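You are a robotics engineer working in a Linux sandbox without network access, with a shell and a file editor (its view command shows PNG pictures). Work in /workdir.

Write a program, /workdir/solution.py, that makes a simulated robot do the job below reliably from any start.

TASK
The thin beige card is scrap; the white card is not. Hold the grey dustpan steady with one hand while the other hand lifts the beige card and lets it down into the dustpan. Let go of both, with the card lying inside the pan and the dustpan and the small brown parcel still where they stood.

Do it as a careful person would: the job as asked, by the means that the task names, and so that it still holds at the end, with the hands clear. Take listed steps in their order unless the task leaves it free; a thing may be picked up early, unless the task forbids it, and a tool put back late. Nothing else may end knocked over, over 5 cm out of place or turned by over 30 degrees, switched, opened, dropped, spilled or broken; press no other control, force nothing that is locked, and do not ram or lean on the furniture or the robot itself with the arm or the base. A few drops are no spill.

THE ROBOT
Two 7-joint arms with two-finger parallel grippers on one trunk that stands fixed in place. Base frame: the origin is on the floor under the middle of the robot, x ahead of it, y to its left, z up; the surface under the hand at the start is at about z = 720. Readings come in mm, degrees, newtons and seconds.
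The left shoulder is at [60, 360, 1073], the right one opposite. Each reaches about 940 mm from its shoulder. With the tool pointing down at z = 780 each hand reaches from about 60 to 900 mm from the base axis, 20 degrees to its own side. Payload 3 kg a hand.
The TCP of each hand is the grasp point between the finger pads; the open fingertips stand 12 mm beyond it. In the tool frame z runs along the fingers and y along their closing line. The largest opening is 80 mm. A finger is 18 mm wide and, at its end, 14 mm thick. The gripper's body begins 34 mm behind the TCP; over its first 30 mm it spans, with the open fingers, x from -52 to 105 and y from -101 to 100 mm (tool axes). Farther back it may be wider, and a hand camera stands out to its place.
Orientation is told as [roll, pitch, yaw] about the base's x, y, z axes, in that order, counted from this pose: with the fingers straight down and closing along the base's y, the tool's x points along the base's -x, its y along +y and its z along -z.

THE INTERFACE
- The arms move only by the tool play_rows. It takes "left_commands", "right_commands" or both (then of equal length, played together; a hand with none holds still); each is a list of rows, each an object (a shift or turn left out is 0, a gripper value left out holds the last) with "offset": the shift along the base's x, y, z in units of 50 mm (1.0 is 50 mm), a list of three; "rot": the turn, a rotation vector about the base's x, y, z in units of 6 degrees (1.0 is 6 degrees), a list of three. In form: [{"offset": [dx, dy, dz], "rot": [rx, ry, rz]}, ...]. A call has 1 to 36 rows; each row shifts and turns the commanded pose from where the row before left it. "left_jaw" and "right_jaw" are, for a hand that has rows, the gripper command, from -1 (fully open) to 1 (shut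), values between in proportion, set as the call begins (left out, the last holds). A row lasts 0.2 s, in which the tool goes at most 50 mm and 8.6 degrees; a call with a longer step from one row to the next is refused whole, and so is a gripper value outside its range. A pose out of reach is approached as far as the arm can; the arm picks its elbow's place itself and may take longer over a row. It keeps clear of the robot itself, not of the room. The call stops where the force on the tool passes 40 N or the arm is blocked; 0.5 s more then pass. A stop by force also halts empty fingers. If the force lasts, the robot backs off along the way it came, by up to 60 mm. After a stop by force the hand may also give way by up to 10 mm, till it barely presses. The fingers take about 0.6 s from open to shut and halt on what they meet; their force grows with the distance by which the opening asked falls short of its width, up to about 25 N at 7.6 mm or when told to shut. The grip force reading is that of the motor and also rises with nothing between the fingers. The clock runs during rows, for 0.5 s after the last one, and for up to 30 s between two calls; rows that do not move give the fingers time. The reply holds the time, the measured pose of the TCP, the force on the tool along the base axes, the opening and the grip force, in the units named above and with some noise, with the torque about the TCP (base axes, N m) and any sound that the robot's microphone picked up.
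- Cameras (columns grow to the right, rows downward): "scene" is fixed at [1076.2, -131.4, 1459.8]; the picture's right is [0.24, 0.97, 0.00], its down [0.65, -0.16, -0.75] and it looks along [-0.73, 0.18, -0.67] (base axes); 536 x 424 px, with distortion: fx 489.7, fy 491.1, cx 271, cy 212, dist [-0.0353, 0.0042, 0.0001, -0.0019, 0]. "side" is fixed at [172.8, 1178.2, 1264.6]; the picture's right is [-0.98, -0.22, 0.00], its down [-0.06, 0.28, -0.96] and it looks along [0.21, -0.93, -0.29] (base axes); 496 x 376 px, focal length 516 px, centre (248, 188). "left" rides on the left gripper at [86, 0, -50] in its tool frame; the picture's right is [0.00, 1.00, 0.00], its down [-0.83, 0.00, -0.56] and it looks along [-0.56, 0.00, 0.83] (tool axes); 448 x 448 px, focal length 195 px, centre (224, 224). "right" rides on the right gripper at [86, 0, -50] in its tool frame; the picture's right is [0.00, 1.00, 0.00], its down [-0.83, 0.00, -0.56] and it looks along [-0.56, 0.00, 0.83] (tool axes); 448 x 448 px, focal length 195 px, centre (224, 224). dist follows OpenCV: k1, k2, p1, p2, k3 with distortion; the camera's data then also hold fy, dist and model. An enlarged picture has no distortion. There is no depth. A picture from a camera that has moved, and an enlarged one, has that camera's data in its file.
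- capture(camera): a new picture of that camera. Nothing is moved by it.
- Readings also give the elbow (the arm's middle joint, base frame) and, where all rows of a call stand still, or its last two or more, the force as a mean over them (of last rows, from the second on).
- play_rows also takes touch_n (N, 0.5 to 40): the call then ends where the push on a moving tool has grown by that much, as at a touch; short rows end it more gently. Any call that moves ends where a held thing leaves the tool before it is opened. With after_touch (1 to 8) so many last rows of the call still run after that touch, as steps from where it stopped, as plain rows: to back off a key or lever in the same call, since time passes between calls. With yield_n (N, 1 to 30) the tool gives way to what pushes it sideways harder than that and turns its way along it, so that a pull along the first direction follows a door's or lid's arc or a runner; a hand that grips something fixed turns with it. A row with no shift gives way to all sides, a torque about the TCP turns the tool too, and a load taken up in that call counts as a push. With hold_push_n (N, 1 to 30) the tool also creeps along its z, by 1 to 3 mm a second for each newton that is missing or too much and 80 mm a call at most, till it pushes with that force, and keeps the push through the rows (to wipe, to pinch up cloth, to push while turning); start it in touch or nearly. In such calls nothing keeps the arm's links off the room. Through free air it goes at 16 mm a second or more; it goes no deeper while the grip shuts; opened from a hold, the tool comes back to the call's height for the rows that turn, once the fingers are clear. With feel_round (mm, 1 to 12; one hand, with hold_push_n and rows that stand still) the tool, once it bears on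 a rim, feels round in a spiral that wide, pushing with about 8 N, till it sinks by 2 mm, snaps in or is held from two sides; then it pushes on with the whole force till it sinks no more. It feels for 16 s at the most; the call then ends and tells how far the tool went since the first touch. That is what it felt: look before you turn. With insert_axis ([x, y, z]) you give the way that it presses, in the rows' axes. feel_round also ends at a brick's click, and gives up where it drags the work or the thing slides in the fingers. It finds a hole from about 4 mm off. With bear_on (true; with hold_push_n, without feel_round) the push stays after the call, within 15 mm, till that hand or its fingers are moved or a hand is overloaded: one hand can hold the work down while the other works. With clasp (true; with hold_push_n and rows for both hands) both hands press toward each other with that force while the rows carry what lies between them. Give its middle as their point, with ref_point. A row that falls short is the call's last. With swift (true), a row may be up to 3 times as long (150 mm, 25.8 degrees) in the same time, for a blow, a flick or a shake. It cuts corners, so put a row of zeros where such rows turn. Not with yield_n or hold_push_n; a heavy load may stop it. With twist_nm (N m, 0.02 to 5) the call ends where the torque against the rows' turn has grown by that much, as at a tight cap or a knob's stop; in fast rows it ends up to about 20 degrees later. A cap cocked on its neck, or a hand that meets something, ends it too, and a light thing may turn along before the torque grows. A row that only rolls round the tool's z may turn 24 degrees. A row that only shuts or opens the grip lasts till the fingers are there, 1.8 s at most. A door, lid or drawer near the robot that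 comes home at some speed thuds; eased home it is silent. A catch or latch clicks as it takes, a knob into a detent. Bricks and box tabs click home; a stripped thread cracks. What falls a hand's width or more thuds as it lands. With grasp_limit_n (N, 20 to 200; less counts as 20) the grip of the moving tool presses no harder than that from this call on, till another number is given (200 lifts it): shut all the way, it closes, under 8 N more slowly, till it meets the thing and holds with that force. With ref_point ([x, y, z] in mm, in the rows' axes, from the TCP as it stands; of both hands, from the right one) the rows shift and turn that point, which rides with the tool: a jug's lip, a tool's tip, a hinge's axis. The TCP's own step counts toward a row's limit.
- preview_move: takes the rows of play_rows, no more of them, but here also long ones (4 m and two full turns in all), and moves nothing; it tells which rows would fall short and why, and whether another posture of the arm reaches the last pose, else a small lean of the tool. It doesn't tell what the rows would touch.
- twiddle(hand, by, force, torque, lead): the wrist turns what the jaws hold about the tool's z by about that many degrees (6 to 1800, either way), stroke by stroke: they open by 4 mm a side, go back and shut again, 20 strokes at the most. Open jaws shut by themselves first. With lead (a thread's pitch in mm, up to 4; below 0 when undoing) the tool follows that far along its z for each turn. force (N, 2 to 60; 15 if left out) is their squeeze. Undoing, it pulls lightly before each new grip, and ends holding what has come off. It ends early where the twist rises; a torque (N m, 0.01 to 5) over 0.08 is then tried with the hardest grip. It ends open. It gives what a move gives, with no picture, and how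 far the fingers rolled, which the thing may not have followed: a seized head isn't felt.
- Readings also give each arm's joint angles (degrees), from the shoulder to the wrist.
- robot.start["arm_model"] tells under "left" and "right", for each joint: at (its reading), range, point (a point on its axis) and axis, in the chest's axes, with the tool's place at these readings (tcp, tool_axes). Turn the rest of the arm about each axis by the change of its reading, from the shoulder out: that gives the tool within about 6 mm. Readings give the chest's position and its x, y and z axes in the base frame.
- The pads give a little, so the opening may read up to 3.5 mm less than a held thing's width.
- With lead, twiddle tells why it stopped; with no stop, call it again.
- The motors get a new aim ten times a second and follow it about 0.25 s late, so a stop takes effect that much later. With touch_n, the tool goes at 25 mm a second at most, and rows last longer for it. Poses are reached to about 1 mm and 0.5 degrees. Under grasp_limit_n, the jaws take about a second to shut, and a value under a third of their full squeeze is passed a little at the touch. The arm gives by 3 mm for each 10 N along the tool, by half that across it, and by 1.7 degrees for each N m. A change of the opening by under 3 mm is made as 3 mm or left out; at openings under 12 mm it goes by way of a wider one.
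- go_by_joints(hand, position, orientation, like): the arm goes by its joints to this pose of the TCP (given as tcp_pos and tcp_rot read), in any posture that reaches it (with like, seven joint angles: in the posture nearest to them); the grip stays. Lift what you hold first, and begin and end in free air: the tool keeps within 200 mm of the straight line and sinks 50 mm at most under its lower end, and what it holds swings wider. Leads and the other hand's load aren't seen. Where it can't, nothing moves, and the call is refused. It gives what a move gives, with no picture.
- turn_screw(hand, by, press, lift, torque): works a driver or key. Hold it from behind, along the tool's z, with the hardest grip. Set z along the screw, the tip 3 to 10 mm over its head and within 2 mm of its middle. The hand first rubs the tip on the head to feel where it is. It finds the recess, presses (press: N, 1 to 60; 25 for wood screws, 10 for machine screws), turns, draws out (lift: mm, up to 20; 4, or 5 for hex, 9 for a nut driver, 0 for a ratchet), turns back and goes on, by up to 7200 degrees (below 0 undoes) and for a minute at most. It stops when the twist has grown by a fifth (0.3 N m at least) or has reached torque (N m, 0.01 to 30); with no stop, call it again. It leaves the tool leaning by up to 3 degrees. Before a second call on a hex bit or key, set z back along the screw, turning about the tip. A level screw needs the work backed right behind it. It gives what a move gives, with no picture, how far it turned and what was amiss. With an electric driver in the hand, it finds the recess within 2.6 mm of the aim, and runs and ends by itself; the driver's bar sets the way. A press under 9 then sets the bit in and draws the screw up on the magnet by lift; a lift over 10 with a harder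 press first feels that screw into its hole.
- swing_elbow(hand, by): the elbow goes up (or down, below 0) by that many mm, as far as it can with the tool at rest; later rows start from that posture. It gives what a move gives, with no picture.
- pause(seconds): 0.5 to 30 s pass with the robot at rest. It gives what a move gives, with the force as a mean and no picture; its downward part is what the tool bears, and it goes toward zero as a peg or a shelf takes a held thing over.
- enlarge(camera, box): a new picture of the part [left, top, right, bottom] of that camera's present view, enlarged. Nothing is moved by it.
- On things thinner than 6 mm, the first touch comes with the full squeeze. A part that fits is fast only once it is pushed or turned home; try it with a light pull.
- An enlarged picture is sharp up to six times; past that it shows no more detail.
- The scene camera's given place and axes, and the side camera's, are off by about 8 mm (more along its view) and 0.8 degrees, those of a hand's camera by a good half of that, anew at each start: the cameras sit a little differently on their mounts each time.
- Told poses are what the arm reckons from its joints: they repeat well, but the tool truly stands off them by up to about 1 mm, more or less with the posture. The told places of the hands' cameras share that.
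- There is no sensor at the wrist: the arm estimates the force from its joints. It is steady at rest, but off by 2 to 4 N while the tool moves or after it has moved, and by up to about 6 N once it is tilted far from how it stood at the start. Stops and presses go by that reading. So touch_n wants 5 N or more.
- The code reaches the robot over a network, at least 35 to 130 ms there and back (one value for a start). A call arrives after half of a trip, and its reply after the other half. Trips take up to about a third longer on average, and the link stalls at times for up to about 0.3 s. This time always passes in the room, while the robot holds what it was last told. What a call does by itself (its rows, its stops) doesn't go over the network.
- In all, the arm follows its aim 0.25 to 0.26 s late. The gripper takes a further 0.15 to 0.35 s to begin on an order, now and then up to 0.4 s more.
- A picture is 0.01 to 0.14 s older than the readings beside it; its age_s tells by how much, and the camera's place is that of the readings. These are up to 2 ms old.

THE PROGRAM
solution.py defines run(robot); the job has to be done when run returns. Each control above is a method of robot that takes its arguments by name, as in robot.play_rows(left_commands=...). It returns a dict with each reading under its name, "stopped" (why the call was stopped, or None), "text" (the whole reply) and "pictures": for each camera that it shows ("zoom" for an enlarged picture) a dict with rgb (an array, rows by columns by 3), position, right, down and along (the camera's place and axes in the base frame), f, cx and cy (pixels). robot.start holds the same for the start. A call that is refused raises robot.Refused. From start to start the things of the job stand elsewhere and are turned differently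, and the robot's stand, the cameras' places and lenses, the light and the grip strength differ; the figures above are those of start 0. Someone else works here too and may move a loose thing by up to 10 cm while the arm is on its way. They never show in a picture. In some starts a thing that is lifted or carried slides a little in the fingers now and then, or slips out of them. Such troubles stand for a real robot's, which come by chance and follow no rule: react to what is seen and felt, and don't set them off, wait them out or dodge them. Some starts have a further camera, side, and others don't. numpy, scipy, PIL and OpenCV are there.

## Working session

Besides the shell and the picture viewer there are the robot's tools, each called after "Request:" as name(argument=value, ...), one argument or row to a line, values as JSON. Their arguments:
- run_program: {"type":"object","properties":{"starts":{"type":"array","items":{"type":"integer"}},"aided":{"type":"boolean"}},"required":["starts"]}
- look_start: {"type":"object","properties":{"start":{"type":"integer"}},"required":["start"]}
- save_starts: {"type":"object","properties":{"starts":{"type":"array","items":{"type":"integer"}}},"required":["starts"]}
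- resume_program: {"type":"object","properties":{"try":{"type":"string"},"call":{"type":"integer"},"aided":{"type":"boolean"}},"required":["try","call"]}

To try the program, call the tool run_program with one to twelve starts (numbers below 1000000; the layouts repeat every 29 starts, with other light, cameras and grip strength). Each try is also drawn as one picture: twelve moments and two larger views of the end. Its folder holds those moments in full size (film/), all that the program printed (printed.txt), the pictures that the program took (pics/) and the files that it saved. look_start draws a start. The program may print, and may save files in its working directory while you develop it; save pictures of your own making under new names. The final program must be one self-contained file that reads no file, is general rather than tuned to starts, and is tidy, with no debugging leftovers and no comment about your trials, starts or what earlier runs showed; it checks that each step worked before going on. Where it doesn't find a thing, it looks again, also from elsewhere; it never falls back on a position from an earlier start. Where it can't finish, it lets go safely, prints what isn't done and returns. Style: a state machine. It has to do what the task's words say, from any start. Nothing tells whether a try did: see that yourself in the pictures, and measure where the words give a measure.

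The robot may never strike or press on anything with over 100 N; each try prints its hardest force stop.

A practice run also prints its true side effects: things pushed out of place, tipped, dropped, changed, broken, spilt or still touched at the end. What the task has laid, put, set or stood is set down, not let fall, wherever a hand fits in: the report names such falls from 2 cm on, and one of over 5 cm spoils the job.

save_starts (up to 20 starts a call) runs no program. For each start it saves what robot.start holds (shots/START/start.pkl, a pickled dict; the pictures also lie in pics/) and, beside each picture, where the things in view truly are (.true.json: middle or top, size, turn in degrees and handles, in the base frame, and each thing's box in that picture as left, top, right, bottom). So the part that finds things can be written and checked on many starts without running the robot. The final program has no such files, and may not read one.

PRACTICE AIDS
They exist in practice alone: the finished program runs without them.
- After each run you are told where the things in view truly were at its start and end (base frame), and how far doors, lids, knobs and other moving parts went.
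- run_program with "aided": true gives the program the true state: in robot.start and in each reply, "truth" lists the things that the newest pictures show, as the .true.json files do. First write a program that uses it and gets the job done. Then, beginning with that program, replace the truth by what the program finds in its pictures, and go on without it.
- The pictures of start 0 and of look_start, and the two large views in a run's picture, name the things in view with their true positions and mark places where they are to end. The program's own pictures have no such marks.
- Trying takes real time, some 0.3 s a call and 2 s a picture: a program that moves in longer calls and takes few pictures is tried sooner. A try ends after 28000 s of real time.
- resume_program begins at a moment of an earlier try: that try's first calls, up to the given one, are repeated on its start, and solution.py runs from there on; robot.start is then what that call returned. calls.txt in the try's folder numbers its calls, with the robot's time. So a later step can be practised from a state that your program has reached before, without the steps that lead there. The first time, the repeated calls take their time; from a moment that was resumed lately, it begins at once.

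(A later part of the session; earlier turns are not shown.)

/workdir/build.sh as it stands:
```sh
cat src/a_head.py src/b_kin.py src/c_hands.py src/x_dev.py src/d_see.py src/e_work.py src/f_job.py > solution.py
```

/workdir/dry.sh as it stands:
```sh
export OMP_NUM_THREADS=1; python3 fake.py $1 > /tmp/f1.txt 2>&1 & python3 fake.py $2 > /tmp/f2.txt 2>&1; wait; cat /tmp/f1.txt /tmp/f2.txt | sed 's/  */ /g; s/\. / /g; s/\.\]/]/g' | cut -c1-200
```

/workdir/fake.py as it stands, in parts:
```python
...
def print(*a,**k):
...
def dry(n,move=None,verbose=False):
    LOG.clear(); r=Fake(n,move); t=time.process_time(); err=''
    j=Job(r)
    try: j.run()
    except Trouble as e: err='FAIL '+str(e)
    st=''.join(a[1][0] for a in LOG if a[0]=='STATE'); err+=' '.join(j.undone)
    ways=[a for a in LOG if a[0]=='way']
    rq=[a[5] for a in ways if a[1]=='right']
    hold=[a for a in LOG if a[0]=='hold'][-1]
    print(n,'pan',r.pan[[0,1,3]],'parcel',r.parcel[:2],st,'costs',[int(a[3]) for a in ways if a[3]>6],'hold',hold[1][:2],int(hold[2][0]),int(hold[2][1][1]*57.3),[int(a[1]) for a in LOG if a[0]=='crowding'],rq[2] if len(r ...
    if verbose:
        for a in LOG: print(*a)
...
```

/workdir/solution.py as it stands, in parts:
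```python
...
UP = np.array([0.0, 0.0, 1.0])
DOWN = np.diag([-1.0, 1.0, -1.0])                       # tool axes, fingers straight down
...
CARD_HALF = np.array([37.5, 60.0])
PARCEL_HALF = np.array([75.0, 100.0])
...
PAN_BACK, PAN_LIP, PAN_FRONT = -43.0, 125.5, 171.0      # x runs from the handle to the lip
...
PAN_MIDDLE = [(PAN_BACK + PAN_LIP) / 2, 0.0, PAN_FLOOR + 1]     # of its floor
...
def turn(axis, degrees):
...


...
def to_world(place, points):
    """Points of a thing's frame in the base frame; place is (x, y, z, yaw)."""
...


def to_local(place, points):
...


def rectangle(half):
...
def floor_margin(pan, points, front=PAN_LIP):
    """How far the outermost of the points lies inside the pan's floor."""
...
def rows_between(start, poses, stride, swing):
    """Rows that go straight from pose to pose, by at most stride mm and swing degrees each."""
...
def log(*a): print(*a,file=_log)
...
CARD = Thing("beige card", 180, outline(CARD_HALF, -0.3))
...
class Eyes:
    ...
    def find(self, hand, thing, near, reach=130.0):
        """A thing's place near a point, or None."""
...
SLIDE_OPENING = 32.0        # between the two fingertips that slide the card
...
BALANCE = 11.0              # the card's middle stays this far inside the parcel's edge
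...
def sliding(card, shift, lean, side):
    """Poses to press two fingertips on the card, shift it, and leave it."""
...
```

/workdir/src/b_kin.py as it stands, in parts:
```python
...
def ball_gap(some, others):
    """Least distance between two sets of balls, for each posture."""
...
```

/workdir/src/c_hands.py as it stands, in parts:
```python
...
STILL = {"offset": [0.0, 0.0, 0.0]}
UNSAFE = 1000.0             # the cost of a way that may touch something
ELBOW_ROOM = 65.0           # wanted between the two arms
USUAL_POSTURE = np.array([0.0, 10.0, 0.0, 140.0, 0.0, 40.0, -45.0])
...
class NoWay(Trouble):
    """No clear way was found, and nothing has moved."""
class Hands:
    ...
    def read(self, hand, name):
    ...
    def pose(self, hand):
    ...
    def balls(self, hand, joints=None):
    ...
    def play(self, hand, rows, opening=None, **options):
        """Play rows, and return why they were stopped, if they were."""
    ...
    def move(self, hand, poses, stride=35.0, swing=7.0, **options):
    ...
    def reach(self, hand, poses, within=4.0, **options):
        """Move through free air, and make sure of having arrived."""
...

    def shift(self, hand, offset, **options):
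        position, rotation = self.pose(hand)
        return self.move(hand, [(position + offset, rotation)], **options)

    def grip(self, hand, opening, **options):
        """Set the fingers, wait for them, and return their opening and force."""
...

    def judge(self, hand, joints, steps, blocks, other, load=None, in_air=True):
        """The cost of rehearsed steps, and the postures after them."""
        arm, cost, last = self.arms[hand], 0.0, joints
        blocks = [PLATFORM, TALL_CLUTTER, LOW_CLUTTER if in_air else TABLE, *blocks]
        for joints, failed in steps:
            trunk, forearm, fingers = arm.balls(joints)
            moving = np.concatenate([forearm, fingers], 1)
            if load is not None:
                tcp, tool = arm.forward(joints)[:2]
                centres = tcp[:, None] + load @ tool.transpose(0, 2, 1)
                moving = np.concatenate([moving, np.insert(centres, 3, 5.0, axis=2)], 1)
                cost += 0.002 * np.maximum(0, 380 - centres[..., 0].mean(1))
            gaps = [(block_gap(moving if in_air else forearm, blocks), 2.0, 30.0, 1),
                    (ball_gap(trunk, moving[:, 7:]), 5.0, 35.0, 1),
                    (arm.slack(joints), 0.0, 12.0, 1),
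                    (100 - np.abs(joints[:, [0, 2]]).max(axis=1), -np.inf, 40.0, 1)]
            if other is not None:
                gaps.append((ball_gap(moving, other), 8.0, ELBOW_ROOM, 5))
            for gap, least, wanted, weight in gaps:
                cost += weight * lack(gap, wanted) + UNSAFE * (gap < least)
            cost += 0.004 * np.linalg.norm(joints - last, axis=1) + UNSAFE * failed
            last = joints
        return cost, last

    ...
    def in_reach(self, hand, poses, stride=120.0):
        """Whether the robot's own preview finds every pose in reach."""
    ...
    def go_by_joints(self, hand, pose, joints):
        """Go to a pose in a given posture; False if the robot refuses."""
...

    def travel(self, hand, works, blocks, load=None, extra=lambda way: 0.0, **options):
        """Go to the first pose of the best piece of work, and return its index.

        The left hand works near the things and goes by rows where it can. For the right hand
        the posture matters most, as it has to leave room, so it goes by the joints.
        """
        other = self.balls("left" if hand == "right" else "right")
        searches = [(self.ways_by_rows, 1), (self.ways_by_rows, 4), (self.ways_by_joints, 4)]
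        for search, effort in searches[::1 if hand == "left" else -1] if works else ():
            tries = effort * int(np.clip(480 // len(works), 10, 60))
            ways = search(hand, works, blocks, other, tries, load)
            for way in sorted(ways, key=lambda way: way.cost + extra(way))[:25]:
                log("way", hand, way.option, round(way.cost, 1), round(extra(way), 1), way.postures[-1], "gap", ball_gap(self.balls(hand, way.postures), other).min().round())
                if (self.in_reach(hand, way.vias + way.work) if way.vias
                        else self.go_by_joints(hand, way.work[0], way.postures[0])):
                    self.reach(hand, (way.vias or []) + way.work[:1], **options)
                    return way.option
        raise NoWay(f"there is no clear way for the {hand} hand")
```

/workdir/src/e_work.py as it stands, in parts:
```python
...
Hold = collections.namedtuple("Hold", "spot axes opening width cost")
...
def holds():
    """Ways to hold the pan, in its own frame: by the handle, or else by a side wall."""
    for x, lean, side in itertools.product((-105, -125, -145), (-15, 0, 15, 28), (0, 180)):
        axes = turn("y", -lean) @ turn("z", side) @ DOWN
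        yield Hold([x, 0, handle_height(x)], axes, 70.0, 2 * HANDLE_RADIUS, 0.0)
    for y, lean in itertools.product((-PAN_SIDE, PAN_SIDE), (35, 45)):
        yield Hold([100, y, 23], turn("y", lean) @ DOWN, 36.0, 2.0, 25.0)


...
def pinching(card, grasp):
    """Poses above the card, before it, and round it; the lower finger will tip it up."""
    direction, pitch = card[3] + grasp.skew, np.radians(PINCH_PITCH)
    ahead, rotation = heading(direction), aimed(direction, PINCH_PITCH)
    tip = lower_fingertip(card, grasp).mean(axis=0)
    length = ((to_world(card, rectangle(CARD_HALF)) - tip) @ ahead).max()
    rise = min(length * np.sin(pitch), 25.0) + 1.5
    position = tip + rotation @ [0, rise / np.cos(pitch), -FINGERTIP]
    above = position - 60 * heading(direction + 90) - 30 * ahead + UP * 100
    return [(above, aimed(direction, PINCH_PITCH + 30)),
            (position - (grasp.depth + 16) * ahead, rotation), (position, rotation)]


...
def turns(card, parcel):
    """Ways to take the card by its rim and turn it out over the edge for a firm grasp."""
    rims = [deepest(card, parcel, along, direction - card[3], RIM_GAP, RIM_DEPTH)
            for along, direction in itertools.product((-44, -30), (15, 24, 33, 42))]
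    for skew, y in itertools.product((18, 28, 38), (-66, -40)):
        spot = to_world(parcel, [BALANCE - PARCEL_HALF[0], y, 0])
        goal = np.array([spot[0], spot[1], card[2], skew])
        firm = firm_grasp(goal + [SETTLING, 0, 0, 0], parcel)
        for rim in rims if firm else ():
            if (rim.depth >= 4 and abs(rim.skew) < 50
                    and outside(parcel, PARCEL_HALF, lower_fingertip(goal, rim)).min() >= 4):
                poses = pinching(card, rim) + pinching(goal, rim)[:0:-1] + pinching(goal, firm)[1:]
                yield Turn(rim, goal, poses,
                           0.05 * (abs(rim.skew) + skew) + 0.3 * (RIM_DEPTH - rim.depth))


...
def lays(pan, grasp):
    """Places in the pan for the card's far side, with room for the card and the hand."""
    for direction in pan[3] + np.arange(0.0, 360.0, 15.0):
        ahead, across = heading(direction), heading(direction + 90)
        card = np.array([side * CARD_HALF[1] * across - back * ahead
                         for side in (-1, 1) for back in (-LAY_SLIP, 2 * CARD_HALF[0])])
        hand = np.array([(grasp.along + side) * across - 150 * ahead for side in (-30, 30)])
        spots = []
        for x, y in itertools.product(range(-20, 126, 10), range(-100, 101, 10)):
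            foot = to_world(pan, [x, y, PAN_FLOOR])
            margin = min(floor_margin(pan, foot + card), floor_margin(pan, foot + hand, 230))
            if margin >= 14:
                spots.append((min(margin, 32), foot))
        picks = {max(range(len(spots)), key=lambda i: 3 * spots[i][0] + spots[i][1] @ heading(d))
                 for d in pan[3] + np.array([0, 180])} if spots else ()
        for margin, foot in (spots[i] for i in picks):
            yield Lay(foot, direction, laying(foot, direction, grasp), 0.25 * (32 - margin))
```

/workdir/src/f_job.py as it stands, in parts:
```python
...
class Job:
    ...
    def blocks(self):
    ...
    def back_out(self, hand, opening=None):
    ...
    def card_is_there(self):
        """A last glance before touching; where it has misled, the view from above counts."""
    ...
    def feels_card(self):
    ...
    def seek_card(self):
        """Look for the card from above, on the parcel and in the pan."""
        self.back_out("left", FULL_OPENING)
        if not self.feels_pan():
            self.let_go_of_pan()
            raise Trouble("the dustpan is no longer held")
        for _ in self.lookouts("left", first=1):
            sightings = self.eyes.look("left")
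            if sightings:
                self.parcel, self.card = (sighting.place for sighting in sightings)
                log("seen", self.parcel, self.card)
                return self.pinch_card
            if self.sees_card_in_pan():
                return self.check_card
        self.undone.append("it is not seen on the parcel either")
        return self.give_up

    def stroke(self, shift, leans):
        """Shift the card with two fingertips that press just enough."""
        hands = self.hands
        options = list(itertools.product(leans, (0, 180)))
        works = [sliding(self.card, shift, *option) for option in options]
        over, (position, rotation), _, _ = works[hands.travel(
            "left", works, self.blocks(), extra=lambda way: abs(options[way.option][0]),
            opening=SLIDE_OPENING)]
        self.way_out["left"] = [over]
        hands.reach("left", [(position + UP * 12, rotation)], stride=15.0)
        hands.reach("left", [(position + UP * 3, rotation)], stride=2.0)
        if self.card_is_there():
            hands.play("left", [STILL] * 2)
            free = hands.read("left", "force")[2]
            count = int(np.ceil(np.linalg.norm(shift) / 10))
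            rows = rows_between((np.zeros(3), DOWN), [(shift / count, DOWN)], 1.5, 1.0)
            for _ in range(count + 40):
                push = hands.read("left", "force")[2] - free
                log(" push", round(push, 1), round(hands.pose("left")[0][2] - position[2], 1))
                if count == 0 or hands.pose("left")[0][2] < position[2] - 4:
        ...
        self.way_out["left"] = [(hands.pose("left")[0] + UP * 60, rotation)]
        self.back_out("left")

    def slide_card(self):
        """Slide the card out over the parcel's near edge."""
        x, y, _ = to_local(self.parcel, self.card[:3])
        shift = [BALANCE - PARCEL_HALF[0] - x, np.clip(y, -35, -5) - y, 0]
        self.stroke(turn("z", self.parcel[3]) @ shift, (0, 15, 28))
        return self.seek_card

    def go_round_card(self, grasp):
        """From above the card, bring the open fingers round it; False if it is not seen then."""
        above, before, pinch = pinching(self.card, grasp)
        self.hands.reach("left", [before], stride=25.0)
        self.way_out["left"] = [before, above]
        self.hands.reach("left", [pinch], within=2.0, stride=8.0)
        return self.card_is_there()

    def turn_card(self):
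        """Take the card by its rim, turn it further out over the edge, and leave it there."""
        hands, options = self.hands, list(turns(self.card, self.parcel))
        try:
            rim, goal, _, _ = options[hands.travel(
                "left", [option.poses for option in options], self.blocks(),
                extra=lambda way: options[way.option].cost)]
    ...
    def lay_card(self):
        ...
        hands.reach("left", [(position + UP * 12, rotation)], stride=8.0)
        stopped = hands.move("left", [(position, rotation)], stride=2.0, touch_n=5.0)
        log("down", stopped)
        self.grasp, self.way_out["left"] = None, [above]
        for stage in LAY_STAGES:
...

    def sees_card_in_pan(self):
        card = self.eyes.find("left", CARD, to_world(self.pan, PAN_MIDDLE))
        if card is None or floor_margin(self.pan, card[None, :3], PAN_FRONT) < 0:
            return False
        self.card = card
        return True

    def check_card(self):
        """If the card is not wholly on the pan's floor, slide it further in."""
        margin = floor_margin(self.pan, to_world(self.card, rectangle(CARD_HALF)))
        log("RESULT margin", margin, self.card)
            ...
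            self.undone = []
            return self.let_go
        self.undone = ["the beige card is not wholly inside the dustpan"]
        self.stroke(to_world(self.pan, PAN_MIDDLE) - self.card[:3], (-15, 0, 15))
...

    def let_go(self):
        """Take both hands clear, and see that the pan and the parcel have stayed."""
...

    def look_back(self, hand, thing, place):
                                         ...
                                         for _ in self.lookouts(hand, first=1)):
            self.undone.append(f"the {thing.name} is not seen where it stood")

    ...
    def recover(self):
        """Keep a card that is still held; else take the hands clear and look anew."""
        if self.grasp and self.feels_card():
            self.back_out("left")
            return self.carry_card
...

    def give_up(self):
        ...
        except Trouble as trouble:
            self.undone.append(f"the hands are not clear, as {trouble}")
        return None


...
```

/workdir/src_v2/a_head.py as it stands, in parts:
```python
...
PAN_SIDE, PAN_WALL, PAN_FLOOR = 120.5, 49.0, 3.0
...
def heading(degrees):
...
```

View /workdir/runs/018_start1/film.png

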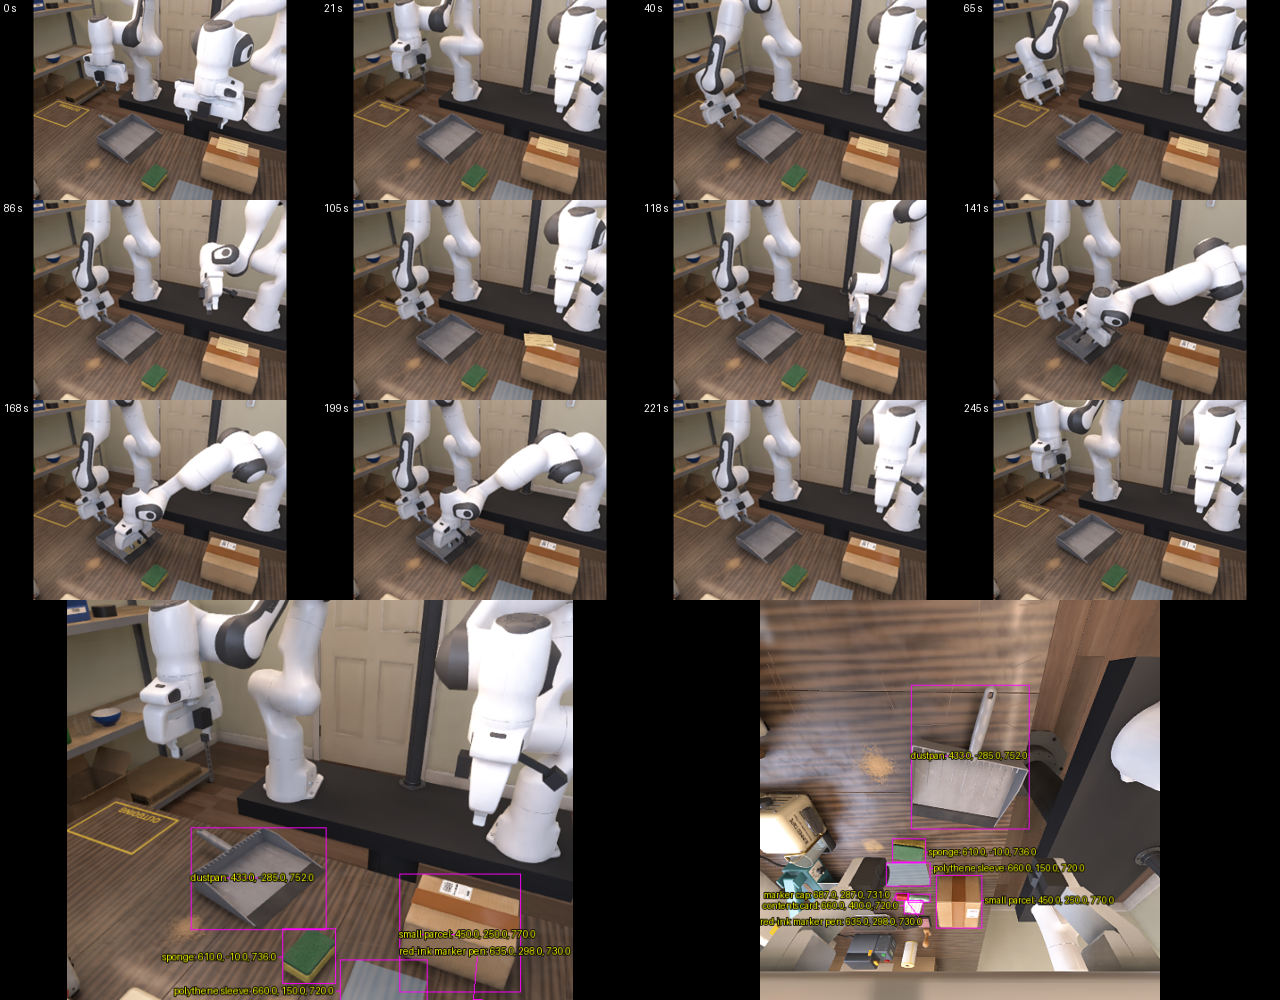

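```bash
cd /workdir && python3 - <<'E'
def sub(path, old, new):
    s=open(path).read(); assert s.count(old)==1,(path,old,s.count(old)); open(path,'w').write(s.replace(old,new))
s=open('src/f_job.py').read()
a=s.index("    def stroke(self"); b=s.index("    def go_round_card")
s=s[:a]+'''    def slide_card(self):
        """Slide the card out over the parcel's near edge with two fingertips."""
        hands = self.hands
        x, y, _ = to_local(self.parcel, self.card[:3])
        shift = turn("z", self.parcel[3]) @ [BALANCE - PARCEL_HALF[0] - x,
                                             np.clip(y, -35, -5) - y, 0]
        options = list(itertools.product((0, 15, 28), (0, 180)))
        works = [sliding(self.card, shift, lean, side) for lean, side in options]
        over, (position, rotation), _, _ = works[hands.travel(
            "left", works, self.blocks(), extra=lambda way: options[way.option][0],
            opening=SLIDE_OPENING)]
        self.way_out["left"] = [over]
        hands.reach("left", [(position + UP * 12, rotation)], stride=15.0)
        hands.reach("left", [(position + UP * 3, rotation)], stride=2.0)
        if self.card_is_there():
            hands.stroke("left", shift, lowest=position[2] - 4)
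        self.way_out["left"] = [(hands.pose("left")[0] + UP * 60, rotation)]
        self.back_out("left")
        return self.seek_card

'''+s[b:]
a=s.index("    def sees_card_in_pan"); b=s.index("    def let_go(self)")
s=s[:a]+'''    def sees_card_in_pan(self):
        card = self.eyes.find("left", CARD, to_world(self.pan, PAN_MIDDLE))
        if card is not None: log("RESULT margin", floor_margin(self.pan, to_world(card, rectangle(CARD_HALF))).round(1), card)
        if card is None or floor_margin(self.pan, to_world(card, rectangle(CARD_HALF)),
                                        PAN_FRONT) < -5:
            return False
        self.card, self.undone = card, []
        return True

'''+s[b:]
s=s.replace('''        self.back_out("left")
        return self.check_card if self.sees_card_in_pan() else self.seek_card
''','''        self.back_out("left")
        return self.let_go if self.sees_card_in_pan() else self.seek_card
''').replace('''                return self.check_card
''','''                return self.let_go
''')
open('src/f_job.py','w').write(s)
sub('src/c_hands.py','''    def judge(self''','''    def stroke(self, hand, shift, lowest):
        """From just over a surface, feel down to it and stroke along it with a light push."""
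        self.play(hand, [STILL] * 2)
        free = self.read(hand, "force")[2]
        count = int(np.ceil(np.linalg.norm(shift) / 10))
        along = rows_between((np.zeros(3), DOWN), [(shift / count, DOWN)], 1.5, 1.0)
        for _ in range(count + 40):
            push = self.read(hand, "force")[2] - free
            log(" push", round(push, 1), round(self.pose(hand)[0][2] - lowest - 4, 1))
            if 1.8 <= push <= 4.8:
                rows, count = along, count - 1
            else:
                rows = [{"offset": [0.0, 0.0, np.sign(push - 3) * 0.4 / 50]}]
            if self.play(hand, rows + [STILL] * 2) or count == 0 or self.pose(hand)[0][2] < lowest:
                break

    def judge(self''')
sub('src/c_hands.py','''    def shift(self, hand, offset, **options):
        position, rotation = self.pose(hand)
        return self.move(hand, [(position + offset, rotation)], **options)

''','')
sub('src/f_job.py','''        stopped = hands.move("left", [(position, rotation)], stride=2.0, touch_n=5.0)
        log("down", stopped)
''','''        hands.move("left", [(position, rotation)], stride=2.0, touch_n=5.0)
        log("down", hands.pose("left")[0] - position, hands.read("left", "grip_force"), self.empty_force)
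''')
E
sh build.sh; grep -n "check_card\|stroke\|\.shift(" solution.py; sed -n '/^class Job/,$p' solution.py | grep -v "^ *log(" | sed -n '1,75p'; time sh dry.sh "3 4 5 6 9 12 13 14 16 17" "18 19 20 22 23 24 25 26 27"
```

```text
368:    def stroke(self, hand, shift, lowest):
369:        """From just over a surface, feel down to it and stroke along it with a light push."""
1075:            hands.stroke("left", shift, lowest=position[2] - 4)
class Job:
    """The state machine: each state does one step, checks it, and returns the next state."""

    MOST_VISITS = 20        # to any one state
    MOST_TROUBLES = 6

    def __init__(self, robot):
        self.hands, self.eyes = Hands(robot), Eyes(robot)
        self.pan = self.parcel = self.card = None   # where they were seen last
        self.hold = self.grasp = self.lay = None    # how the pan and the card are held and laid
        self.way_out = {"left": [], "right": []}    # poses that lead a hand clear of its work
        self.empty_force = None                     # of the left grip, shut on nothing
        self.missed_at = None                       # where a glance did not see the card
        self.tried = collections.Counter()          # directions in which to lay the card
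        self.undone = ["the beige card is not in the dustpan"]

    def run(self):
        state, visits = self.survey, collections.Counter()
        while state is not None:
            visits[state] += 1
            if visits[state] > self.MOST_VISITS or visits[self.recover] > self.MOST_TROUBLES:
                state = self.give_up
            try:
                state = state()
            except Trouble as trouble:
                print(f"{state.__name__}: {trouble}")
                state = self.recover
        print("Not done: " + "; ".join(self.undone) if self.undone else "Done.")

    # What the states share.

    def blocks(self):
        blocks = [] if self.pan is None else pan_blocks(self.pan)
        blocks += [] if self.parcel is None else [parcel_block(self.parcel)]
        return blocks + ([] if self.card is None or self.grasp else [card_block(self.card)])

    def lookouts(self, hand, first=0):
        """Take the hand to each of its lookouts that it can get to."""
        for lookout in LOOKOUTS[hand][first:] + LOOKOUTS[hand][:first]:
            try:
                self.hands.travel(hand, [[lookout]], self.blocks(), opening=FULL_OPENING)
            except NoWay:
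                continue
            yield

    def back_out(self, hand, opening=None):
        poses, self.way_out[hand] = self.way_out[hand], []
        if poses and opening is not None:
            self.hands.grip(hand, opening)
        if poses:
            self.hands.reach(hand, poses, stride=15.0)

    def card_is_there(self):
        """A last glance before touching; where it has misled, the view from above counts."""
        misled = self.missed_at is not None and apart(self.missed_at, self.card) < 4
        if misled or self.eyes.still_sees("left", CARD, self.card):
            return True
        self.missed_at = self.card
        return False

    def feels_card(self):
        return any(self.hands.grip("left", 0)[1] > 1.08 * self.empty_force for _ in range(2))

    def feels_pan(self):
        width, force = self.hands.grip("right", 0, grasp_limit_n=20)
        return abs(width - self.hold.width) < 5 and force > 5

    def let_go_of_pan(self):
        opening, self.hold = self.hold and self.hold.opening, None
        self.back_out("right", opening)

    # Finding the things, and holding the pan.

    def survey(self):
        if self.card is None:
3 pan [ 468 -354 106] parcel [500 200] shsptspcll costs [] hold [-145, 0] 0 -28 [5] [ -18 29 -3 128 33 47 -156] [52, 18] J4 [] [(array([ 20., -20]), 286)] gap 83 cpu 14 
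4 pan [ 409 -331 82] parcel [450 300] shsptspcll costs [] hold [-145, 0] 0 -28 [7] [ -12 17 -12 152 60 36 -162] [61, 15] J4 [] [(array([20., 10]), 262)] gap 81 cpu 14 
5 pan [ 384 -327 73] parcel [400 200] shsptspcll costs [] hold [-145, 0] 0 -28 [4] [ -38 13 12 160 66 28 -163] [62, 38] J4 ['l77'] [(array([10., 20]), 253)] gap 72 cpu 13 
let_go: the left hand did not arrive (it fell short)
seek_card: the left hand did not arrive (it fell short)
seek_card: the left hand did not arrive (it fell short)
seek_card: the left hand did not arrive (it fell short)
seek_card: the left hand did not arrive (it fell short)
seek_card: the left hand did not arrive (it fell short)
seek_card: the left hand did not arrive (it fell short)
Not done: the hands are not clear, as the left hand did not arrive (it fell short)
6 pan [ 501 -227 -12] parcel [500 250] shsptspcllrshsrsrsrsrsrsg costs [36, 20, 86, 108, 321, 299, 223, 113, 113] hold [-125, 0] -180 15 [19, 350] [ -18 20 35 155 -107 19 -48] [161, 40] J6 ['l38'] [(a
9 pan [ 380 -388 111] parcel [400 300] shsptspcll costs [19] hold [-145, 0] 0 -28 [11] [ -19 24 -10 137 31 46 -166] [118, 18] J4 [] [(array([ 20., -10]), 291)] gap 83 cpu 15 
12 pan [ 496 -272 86] parcel [500 250] shsptspcll costs [] hold [-145, 0] 0 -28 [4] [ -5 23 -7 140 58 37 -151] [72, 18] J4 ['l77'] [(array([10., 20]), 266)] gap 72 cpu 14 
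13 pan [ 449 -281 102] parcel [450 250] shsptspcll costs [] hold [-145, 0] 0 -28 [5] [ -7 24 -7 138 45 41 -156] [68, 13] J4 ['l76'] [(array([10., -0]), 282)] gap 72 cpu 13 
14 pan [ 498 -228 -10] parcel [500 250] shsptspcll costs [17, 19] hold [-145, 0] -180 28 [15] [ -15 18 38 159 -125 30 -27] [121, 41] J4 ['l40'] [(array([ 40., -60]), 260)] gap 40 cpu 13 
16 pan [ 485 -246 -2] parcel [500 200] shsptspcll costs [] hold [-145, 0] -180 28 [9] [ -30 17 45 163 -141 29 -27] [78, 59] J4 ['l72', 'l51'] [(array([ 40., -60]), 268)] gap 51 cpu 14 
17 pan [ 519 -254 1] parcel [500 250] shsptspcll costs [41] hold [-145, 0] -180 28 [22] [ -46 24 52 160 -143 30 -40] [60, 65] J4 ['l29'] [(array([ 40., -80]), 271)] gap 29 cpu 13 
18 pan [ 453 -165 83] parcel [500 200] shsptspcll costs [] hold [-145, 0] 0 -15 [4] [ -37 22 40 158 20 3 -103] [63, 62] J4 ['l67'] [(array([20., 10]), 263)] gap 67 cpu 14 
19 pan [ 459 -363 88] parcel [450 250] shsptspcll costs [] hold [-145, 0] 0 0 [6] [-49 22 21 148 -36 14 -82] [68, 63] J4 ['l61'] [(array([ 20., -20]), 268)] gap 58 cpu 15 
20 pan [ 435 -314 98] parcel [450 300] shsptspcll costs [] hold [-145, 0] 0 -28 [7] [ -8 22 -11 141 47 41 -159] [75, 18] J4 [] [(array([ 20., -10]), 278)] gap 83 cpu 14 
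22 pan [ 394 -401 76] parcel [400 300] shsptspcll costs [] hold [-145, 0] 0 -28 [11] [ -19 18 -17 151 56 38 -164] [51, 20] J4 [] [(array([ 20., -10]), 256)] gap 83 cpu 13 
23 pan [ 488 -191 -3] parcel [500 300] shsptspcll costs [7] hold [-145, 0] -180 28 [15] [ 30 14 1 156 -132 21 -15] [55, 30] J4 ['l72', 'l48'] [(array([ 40., -60]), 267)] gap 48 cpu 14 
24 pan [ 385 -291 71] parcel [400 250] shsptspcll costs [9] hold [-145, 0] 0 -28 [7] [ -60 14 40 164 72 20 -163] [77, 60] J4 ['l78'] [(array([ 10., -10]), 251)] gap 74 cpu 13 
25 pan [ 473 -267 85] parcel [500 250] shsptspcll costs [21, 49, 32] hold [-145, 0] 0 -28 [4] [ 1 21 -12 144 63 37 -155] [134, 20] J4 [] [(array([10., 20]), 280)] gap 68 cpu 14 
26 pan [ 430 -335 80] parcel [450 200] shsptspcll costs [] hold [-145, 0] 0 -28 [4] [ -9 18 -14 150 61 37 -160] [59, 18] J4 [] [(array([20., 10]), 260)] gap 81 cpu 13 
27 pan [ 374 -364 68] parcel [400 250] shsptspcll costs [] hold [-145, 0] 0 -28 [6] [ -42 12 8 161 65 29 -165] [69, 41] J4 [] [(array([20., 0]), 248)] gap 82 cpu 13 
real	2m32.740s
user	4m30.241s
sys	0m5.285s
```

```bash
cd /workdir && python3 - <<'E'
def sub(path, old, new):
    s=open(path).read(); assert s.count(old)==1,(path,old,s.count(old)); open(path,'w').write(s.replace(old,new))
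s=open('src/c_hands.py').read()
s=s[:s.index("    def travel(")]+'''    def offers(self, hand, works, blocks, load, extra):
        """Yield clear ways, the best first; tight ones only when every search has been made.

        The left hand works near the things and prefers rows. For the right hand the posture
        matters most, as it has to leave room, so it prefers to go by the joints.
        """
        other, ways = self.balls("left" if hand == "right" else "right"), []
        searches = [(self.ways_by_rows, 1), (self.ways_by_joints, 4), (self.ways_by_rows, 4)]
        for search, effort in searches[hand == "right":]:
            tries = effort * int(np.clip(480 // len(works), 10, 60))
            ways += search(hand, works, blocks, other, tries, load)
            ways = sorted(ways, key=lambda way: way.cost + extra(way))[:20]
            while ways and ways[0].cost < TIGHT:
                yield ways.pop(0)
        yield from ways

    def travel(self, hand, works, blocks, load=None, extra=lambda way: 0.0, **options):
        """Go to the first pose of the best piece of work, and return its index."""
        for way in self.offers(hand, works, blocks, load, extra) if works else ():
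            log("way", hand, way.option, round(way.cost, 1), round(extra(way), 1), way.postures[-1], "gap", ball_gap(self.balls(hand, way.postures), self.balls("left" if hand == "right" else "right")).min().round())
            if (self.in_reach(hand, way.vias + way.work) if way.vias
                    else self.go_by_joints(hand, way.work[0], way.postures[0])):
                self.reach(hand, (way.vias or []) + way.work[:1], **options)
                return way.option
        raise NoWay(f"there is no clear way for the {hand} hand")
'''
s=s.replace('''UNSAFE = 1000.0             # the cost of a way that may touch something
''','''TIGHT, UNSAFE = 12.0, 1000.0    # the costs of ways that come near something, and that may touch
''').replace("ELBOW_ROOM = 65.0           #","ELBOW_ROOM = 65.0               #")
open('src/c_hands.py','w').write(s)
sub('src/f_job.py','''        self.undone = ["the beige card is not in the dustpan"]
''','''        self.laid = False
        self.faults = set()
''')
sub('src/f_job.py','''        print("Not done: " + "; ".join(self.undone) if self.undone else "Done.")
''','''        if not self.laid:
            self.faults.add("the beige card is not seen lying in the dustpan")
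        print("Not done: " + "; ".join(sorted(self.faults)) if self.faults else "Done.")
''')
sub('src/f_job.py','''        self.undone.append("it is not seen on the parcel either")
''','')
sub('src/f_job.py','self.card, self.undone = card, []','self.card, self.laid = card, True')
sub('src/f_job.py','self.undone.append(f"the {thing','self.faults.add(f"the {thing')
sub('src/f_job.py','self.undone.append(f"the hands','self.faults.add(f"the hands')
sub('src/f_job.py','''        if self.grasp and self.feels_card():
''','''        if self.laid:
            return self.let_go
        if self.grasp and self.feels_card():
''')
s=open('fake.py').read().replace("' '.join(j.undone)","' '.join(j.faults)")
open('fake.py','w').write(s)
E
sh build.sh; time sh dry.sh "6 7 10 14 15 17" "0 8 9 21 25 28"
```

```text
6 pan [ 501 -227 -12] parcel [500 250] shsptspcll costs [36] hold [-145, 0] -180 15 [19] [ -18 20 35 155 -107 19 -48] [77, 40] J4 ['l38'] [(array([ 40., -70]), 258)] gap 38 cpu 38 
7 pan [ 441 -291 -4] parcel [450 200] shsptspcll costs [10, 6, 25] hold [-145, 0] -180 15 [46] [ -61 22 58 168 -131 23 -52] [70, 73] J5 ['l12', 'l39'] [(array([ 40., -80]), 266)] gap 6 cpu 38 
10 pan [ 467 -266 -85] parcel [450 300] shsptspcll costs [54] hold [100, -120.5] 0 45 [40] [ -8 24 -10 152 66 50 3] [45, 17] J5 ['l25'] [(array([40., 80]), 5)] gap 25 cpu 38 
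14 pan [ 498 -228 -10] parcel [500 250] shsptspcll costs [17] hold [-145, 0] -180 28 [15] [ -15 18 38 159 -125 30 -27] [76, 41] J4 ['l40'] [(array([ 40., -60]), 260)] gap 40 cpu 41 
hold_pan: the right hand did not arrive (it fell short)
15 pan [ 436 -229 -10] parcel [450 250] shrshsptspcll costs [24, 17, 11] hold [-145, 0] -180 28 [17] [ 5 11 28 165 -125 29 -15] [79, 103] J6 ['l57', 'l43'] [(array([ 40., -70]), 260)] gap 43 cpu 57 
17 pan [ 519 -254 1] parcel [500 250] shsptspcll costs [41] hold [-145, 0] -180 28 [22] [ -46 24 52 160 -143 30 -40] [59, 65] J5 ['l29'] [(array([ 40., -80]), 271)] gap 29 cpu 35 
0 pan [ 449 -194 2] parcel [450 300] shsptspcll costs [] hold [-145, 0] -180 28 [15] [ -34 21 57 166 -134 36 -30] [68, 70] J4 ['l28', 'l56'] [(array([ 40., -70]), 272)] gap 20 cpu 14 
8 pan [ 458 -187 7] parcel [450 300] shsptspcll costs [] hold [-145, 0] -180 28 [13] [ -18 16 43 164 -143 28 -25] [80, 52] J4 ['l37', 'l71'] [(array([ 40., -60]), 277)] gap 28 cpu 13 
9 pan [ 380 -388 111] parcel [400 300] shsptspcll costs [] hold [-145, 0] 0 -28 [11] [ -19 24 -10 137 31 46 -166] [73, 18] J5 [] [(array([ 20., -10]), 291)] gap 83 cpu 14 
21 pan [ 410 -252 -94] parcel [450 250] shsptspcll costs [59] hold [100, 120.5] 0 45 [40] [-50 41 37 133 41 32 37] [66, 53] J4 ['l29'] [(array([10., -0]), 71)] gap 28 cpu 35 
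25 pan [ 473 -267 85] parcel [500 250] shsptspcll costs [] hold [-145, 0] 0 -28 [4] [ 1 21 -12 144 63 37 -155] [91, 20] J5 [] [(array([20., 30]), 265)] gap 83 cpu 14 
28 pan [ 451 -257 -2] parcel [450 250] shsptspcll costs [11] hold [-125, 0] 0 -28 [10] [ -32 16 46 165 -144 30 -205] [64, 52] J5 ['l62'] [(array([ 40., -80]), 268)] gap 60 cpu 14 
real	4m8.290s
user	5m38.780s
sys	0m12.110s
```

```bash
cd /workdir && python3 - <<'E'
def sub(path, old, new):
    s=open(path).read(); assert s.count(old)==1,(path,old,s.count(old)); open(path,'w').write(s.replace(old,new))
sub('src/c_hands.py','''        searches = [(self.ways_by_rows, 1), (self.ways_by_joints, 4), (self.ways_by_rows, 4)]
        for search, effort in searches[hand == "right":]:
''','''        searches = {"left": [(self.ways_by_rows, 1), (self.ways_by_joints, 4),
                             (self.ways_by_rows, 3)],
                    "right": [(self.ways_by_joints, 4), (self.ways_by_joints, 8)]}
        for search, effort in searches[hand]:
''')
sub('src/c_hands.py','so it prefers to go by the joints','so it goes by the joints')
sub('src/e_work.py','''    for y, lean in itertools.product((-PAN_SIDE, PAN_SIDE), (35, 45)):
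        yield Hold([100, y, 23], turn("y", lean) @ DOWN, 36.0, 2.0, 25.0)
''','''    for y, (lean, side) in itertools.product((-PAN_SIDE, PAN_SIDE), ((45, 0), (22, 180))):
        axes = turn("y", lean) @ turn("z", side) @ DOWN
        yield Hold([100, y, 23], axes, 36.0, 2.0, 25.0)
''')
sub('src/e_work.py','(15, 24, 33, 42)','(4, 15, 24, 33, 42)')
E
sh build.sh; time sh dry.sh "7 10 15 11 16" "21 28 0 8 23"
```

```text
7 pan [ 441 -291 -4] parcel [450 200] shsptspcll costs [8, 12, 47] hold [-105, 0] 0 -28 [44] [ -32 15 40 165 -150 28 -202] [71, 48] J6 ['l25', 'l36'] [(array([ 40., -80]), 266)] gap 20 cpu 37 
10 pan [ 467 -266 -85] parcel [450 300] shsptspcll costs [58] hold [100, -120.5] 0 45 [41] [ -7 24 -11 152 66 51 3] [42, 17] J5 ['l25'] [(array([40., 80]), 5)] gap 25 cpu 35 
15 pan [ 436 -229 -10] parcel [450 250] shsptspcll costs [22, 12, 10] hold [-125, 0] 0 -15 [32] [ 23 24 27 170 52 -30 8] [79, 70] J4 ['l28', 'l54'] [(array([ 10., -20]), 185)] gap 2 cpu 39 
11 pan [ 460 -252 5] parcel [450 200] shsptspcll costs [6] hold [-125, 0] 0 -28 [7] [ -20 14 33 163 -156 25 -199] [69, 38] J4 ['l65'] [(array([ 40., -80]), 275)] gap 63 cpu 14 
16 pan [ 485 -246 -2] parcel [500 200] shsptspcll costs [6] hold [-145, 0] -180 28 [9] [ -18 14 35 162 -142 27 -22] [76, 62] J4 ['l49'] [(array([ 40., -60]), 268)] gap 48 cpu 14 
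21 pan [ 410 -252 -94] parcel [450 250] shsptspcll costs [66] hold [100, 120.5] 0 45 [40] [-49 40 36 133 43 32 36] [54, 51] J4 ['l29'] [(array([10., -0]), 71)] gap 28 cpu 33 
28 pan [ 451 -257 -2] parcel [450 250] shsptspcll costs [12, 9] hold [-125, 0] 0 -28 [11] [ -31 16 45 165 -144 30 -204] [95, 52] J5 ['l51'] [(array([ 40., -80]), 268)] gap 50 cpu 46 
0 pan [ 449 -194 2] parcel [450 300] shsptspcll costs [] hold [-145, 0] -180 28 [16] [ -22 16 48 165 -135 32 -25] [63, 59] J4 ['l28', 'l57'] [(array([ 40., -70]), 272)] gap 20 cpu 15 
8 pan [ 458 -187 7] parcel [450 300] shsptspcll costs [] hold [-145, 0] -180 28 [13] [ -19 16 43 164 -142 29 -25] [64, 52] J4 ['l37', 'l71'] [(array([ 40., -60]), 277)] gap 28 cpu 13 
23 pan [ 488 -191 -3] parcel [500 300] shsptspcll costs [7] hold [-145, 0] -180 28 [15] [ 19 14 11 157 -131 23 -18] [63, 19] J4 ['l72', 'l48'] [(array([ 40., -60]), 267)] gap 48 cpu 14 
real	2m20.977s
user	4m14.715s
sys	0m5.833s
```

```bash
cd /workdir && python3 - <<'E'
def sub(path, old, new):
    s=open(path).read(); assert s.count(old)==1,(path,old,s.count(old)); open(path,'w').write(s.replace(old,new))
sub('src/e_work.py','''    above = position - 60 * heading(direction + 90) - 30 * ahead + UP * 100
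''','''    aside = np.clip(position[1] - 140, 0, 60)       # away from the arm's own foot
    above = position - aside * heading(direction + 90) - 30 * ahead + UP * 100
''')
sub('src/e_work.py','pinching(goal, rim)[:0:-1] + pinching(goal, firm)[1:]','pinching(goal, rim)[::-1] + pinching(goal, firm)')
sub('src/e_work.py','range(-20, 126, 10)','range(-20, 126, 5)')
sub('src/e_work.py','margin >= 14','margin >= 11')
E
sh build.sh; time sh dry.sh "7 10 15 11 16 6" "21 28 0 8 17 14"
```

```text
7 pan [ 441 -291 -4] parcel [450 200] shsptspcll costs [10, 6] hold [-105, 0] 0 -28 [56] [ -36 16 43 165 -149 29 -204] [68, 49] J6 ['l57', 'l54'] [(array([ 35., -60]), 251)] gap 51 cpu 27 
10 pan [ 467 -266 -85] parcel [450 300] shsptspcll costs [64] hold [100, -120.5] 0 45 [25] [ -7 24 -11 152 66 51 3] [63, 17] J5 ['l25'] [(array([40., 80]), 5)] gap 25 cpu 35 
15 pan [ 436 -229 -10] parcel [450 250] shsptspcll costs [16, 18] hold [-105, 0] 0 -15 [33] [ 19 25 28 167 54 -30 2] [68, 49] J4 ['l45', 'l54'] [(array([ 15., -40]), 200)] gap 40 cpu 42 
11 pan [ 460 -252 5] parcel [450 200] shsptspcll costs [] hold [-125, 0] 0 -28 [11] [ -18 14 32 163 -156 25 -199] [56, 38] J4 ['l68'] [(array([15., 0]), 200)] gap 64 cpu 15 
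16 pan [ 485 -246 -2] parcel [500 200] shsptspcll costs [] hold [-145, 0] -180 28 [11] [ -37 19 50 163 -140 31 -30] [62, 60] J4 ['l59'] [(array([ 35., -50]), 253)] gap 60 cpu 16 
6 pan [ 501 -227 -12] parcel [500 250] shsptspcll costs [6] hold [-145, 0] -180 28 [13] [ -24 21 48 158 -121 35 -31] [58, 54] J4 ['l51'] [(array([ 35., -50]), 243)] gap 51 cpu 36 
21 pan [ 410 -252 -94] parcel [450 250] shsptspcll costs [54] hold [100, 120.5] 0 45 [21] [-49 40 35 133 43 32 36] [58, 51] J4 ['l33'] [(array([10., -0]), 71)] gap 32 cpu 34 
28 pan [ 451 -257 -2] parcel [450 250] shsptspcll costs [11] hold [-125, 0] 0 -28 [13] [ -32 16 46 165 -144 30 -205] [62, 52] J5 ['l57', 'l62'] [(array([ 40., -80]), 268)] gap 53 cpu 15 
0 pan [ 449 -194 2] parcel [450 300] shsptspcll costs [10] hold [-145, 0] -180 28 [17] [ -25 17 51 165 -135 33 -26] [62, 59] J4 ['l24', 'l52'] [(array([ 40., -70]), 272)] gap 16 cpu 16 
8 pan [ 458 -187 7] parcel [450 300] shsptspcll costs [] hold [-145, 0] -180 28 [16] [ -17 15 41 163 -143 28 -24] [64, 52] J5 ['l42', 'l71'] [(array([ 40., -60]), 277)] gap 38 cpu 16 
17 pan [ 519 -254 1] parcel [500 250] shsptspcll costs [] hold [-145, 0] -180 28 [11] [ -38 21 46 159 -144 27 -35] [58, 63] J5 ['l58'] [(array([ 35., -50]), 256)] gap 58 cpu 16 
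14 pan [ 498 -228 -10] parcel [500 250] shsptspcll costs [] hold [-145, 0] 0 0 [11] [-10 17 24 160 -58 8 81] [70, 71] J4 ['l59'] [(array([15., 10]), 200)] gap 56 cpu 17 
real	2m52.360s
user	4m39.098s
sys	0m5.355s
```

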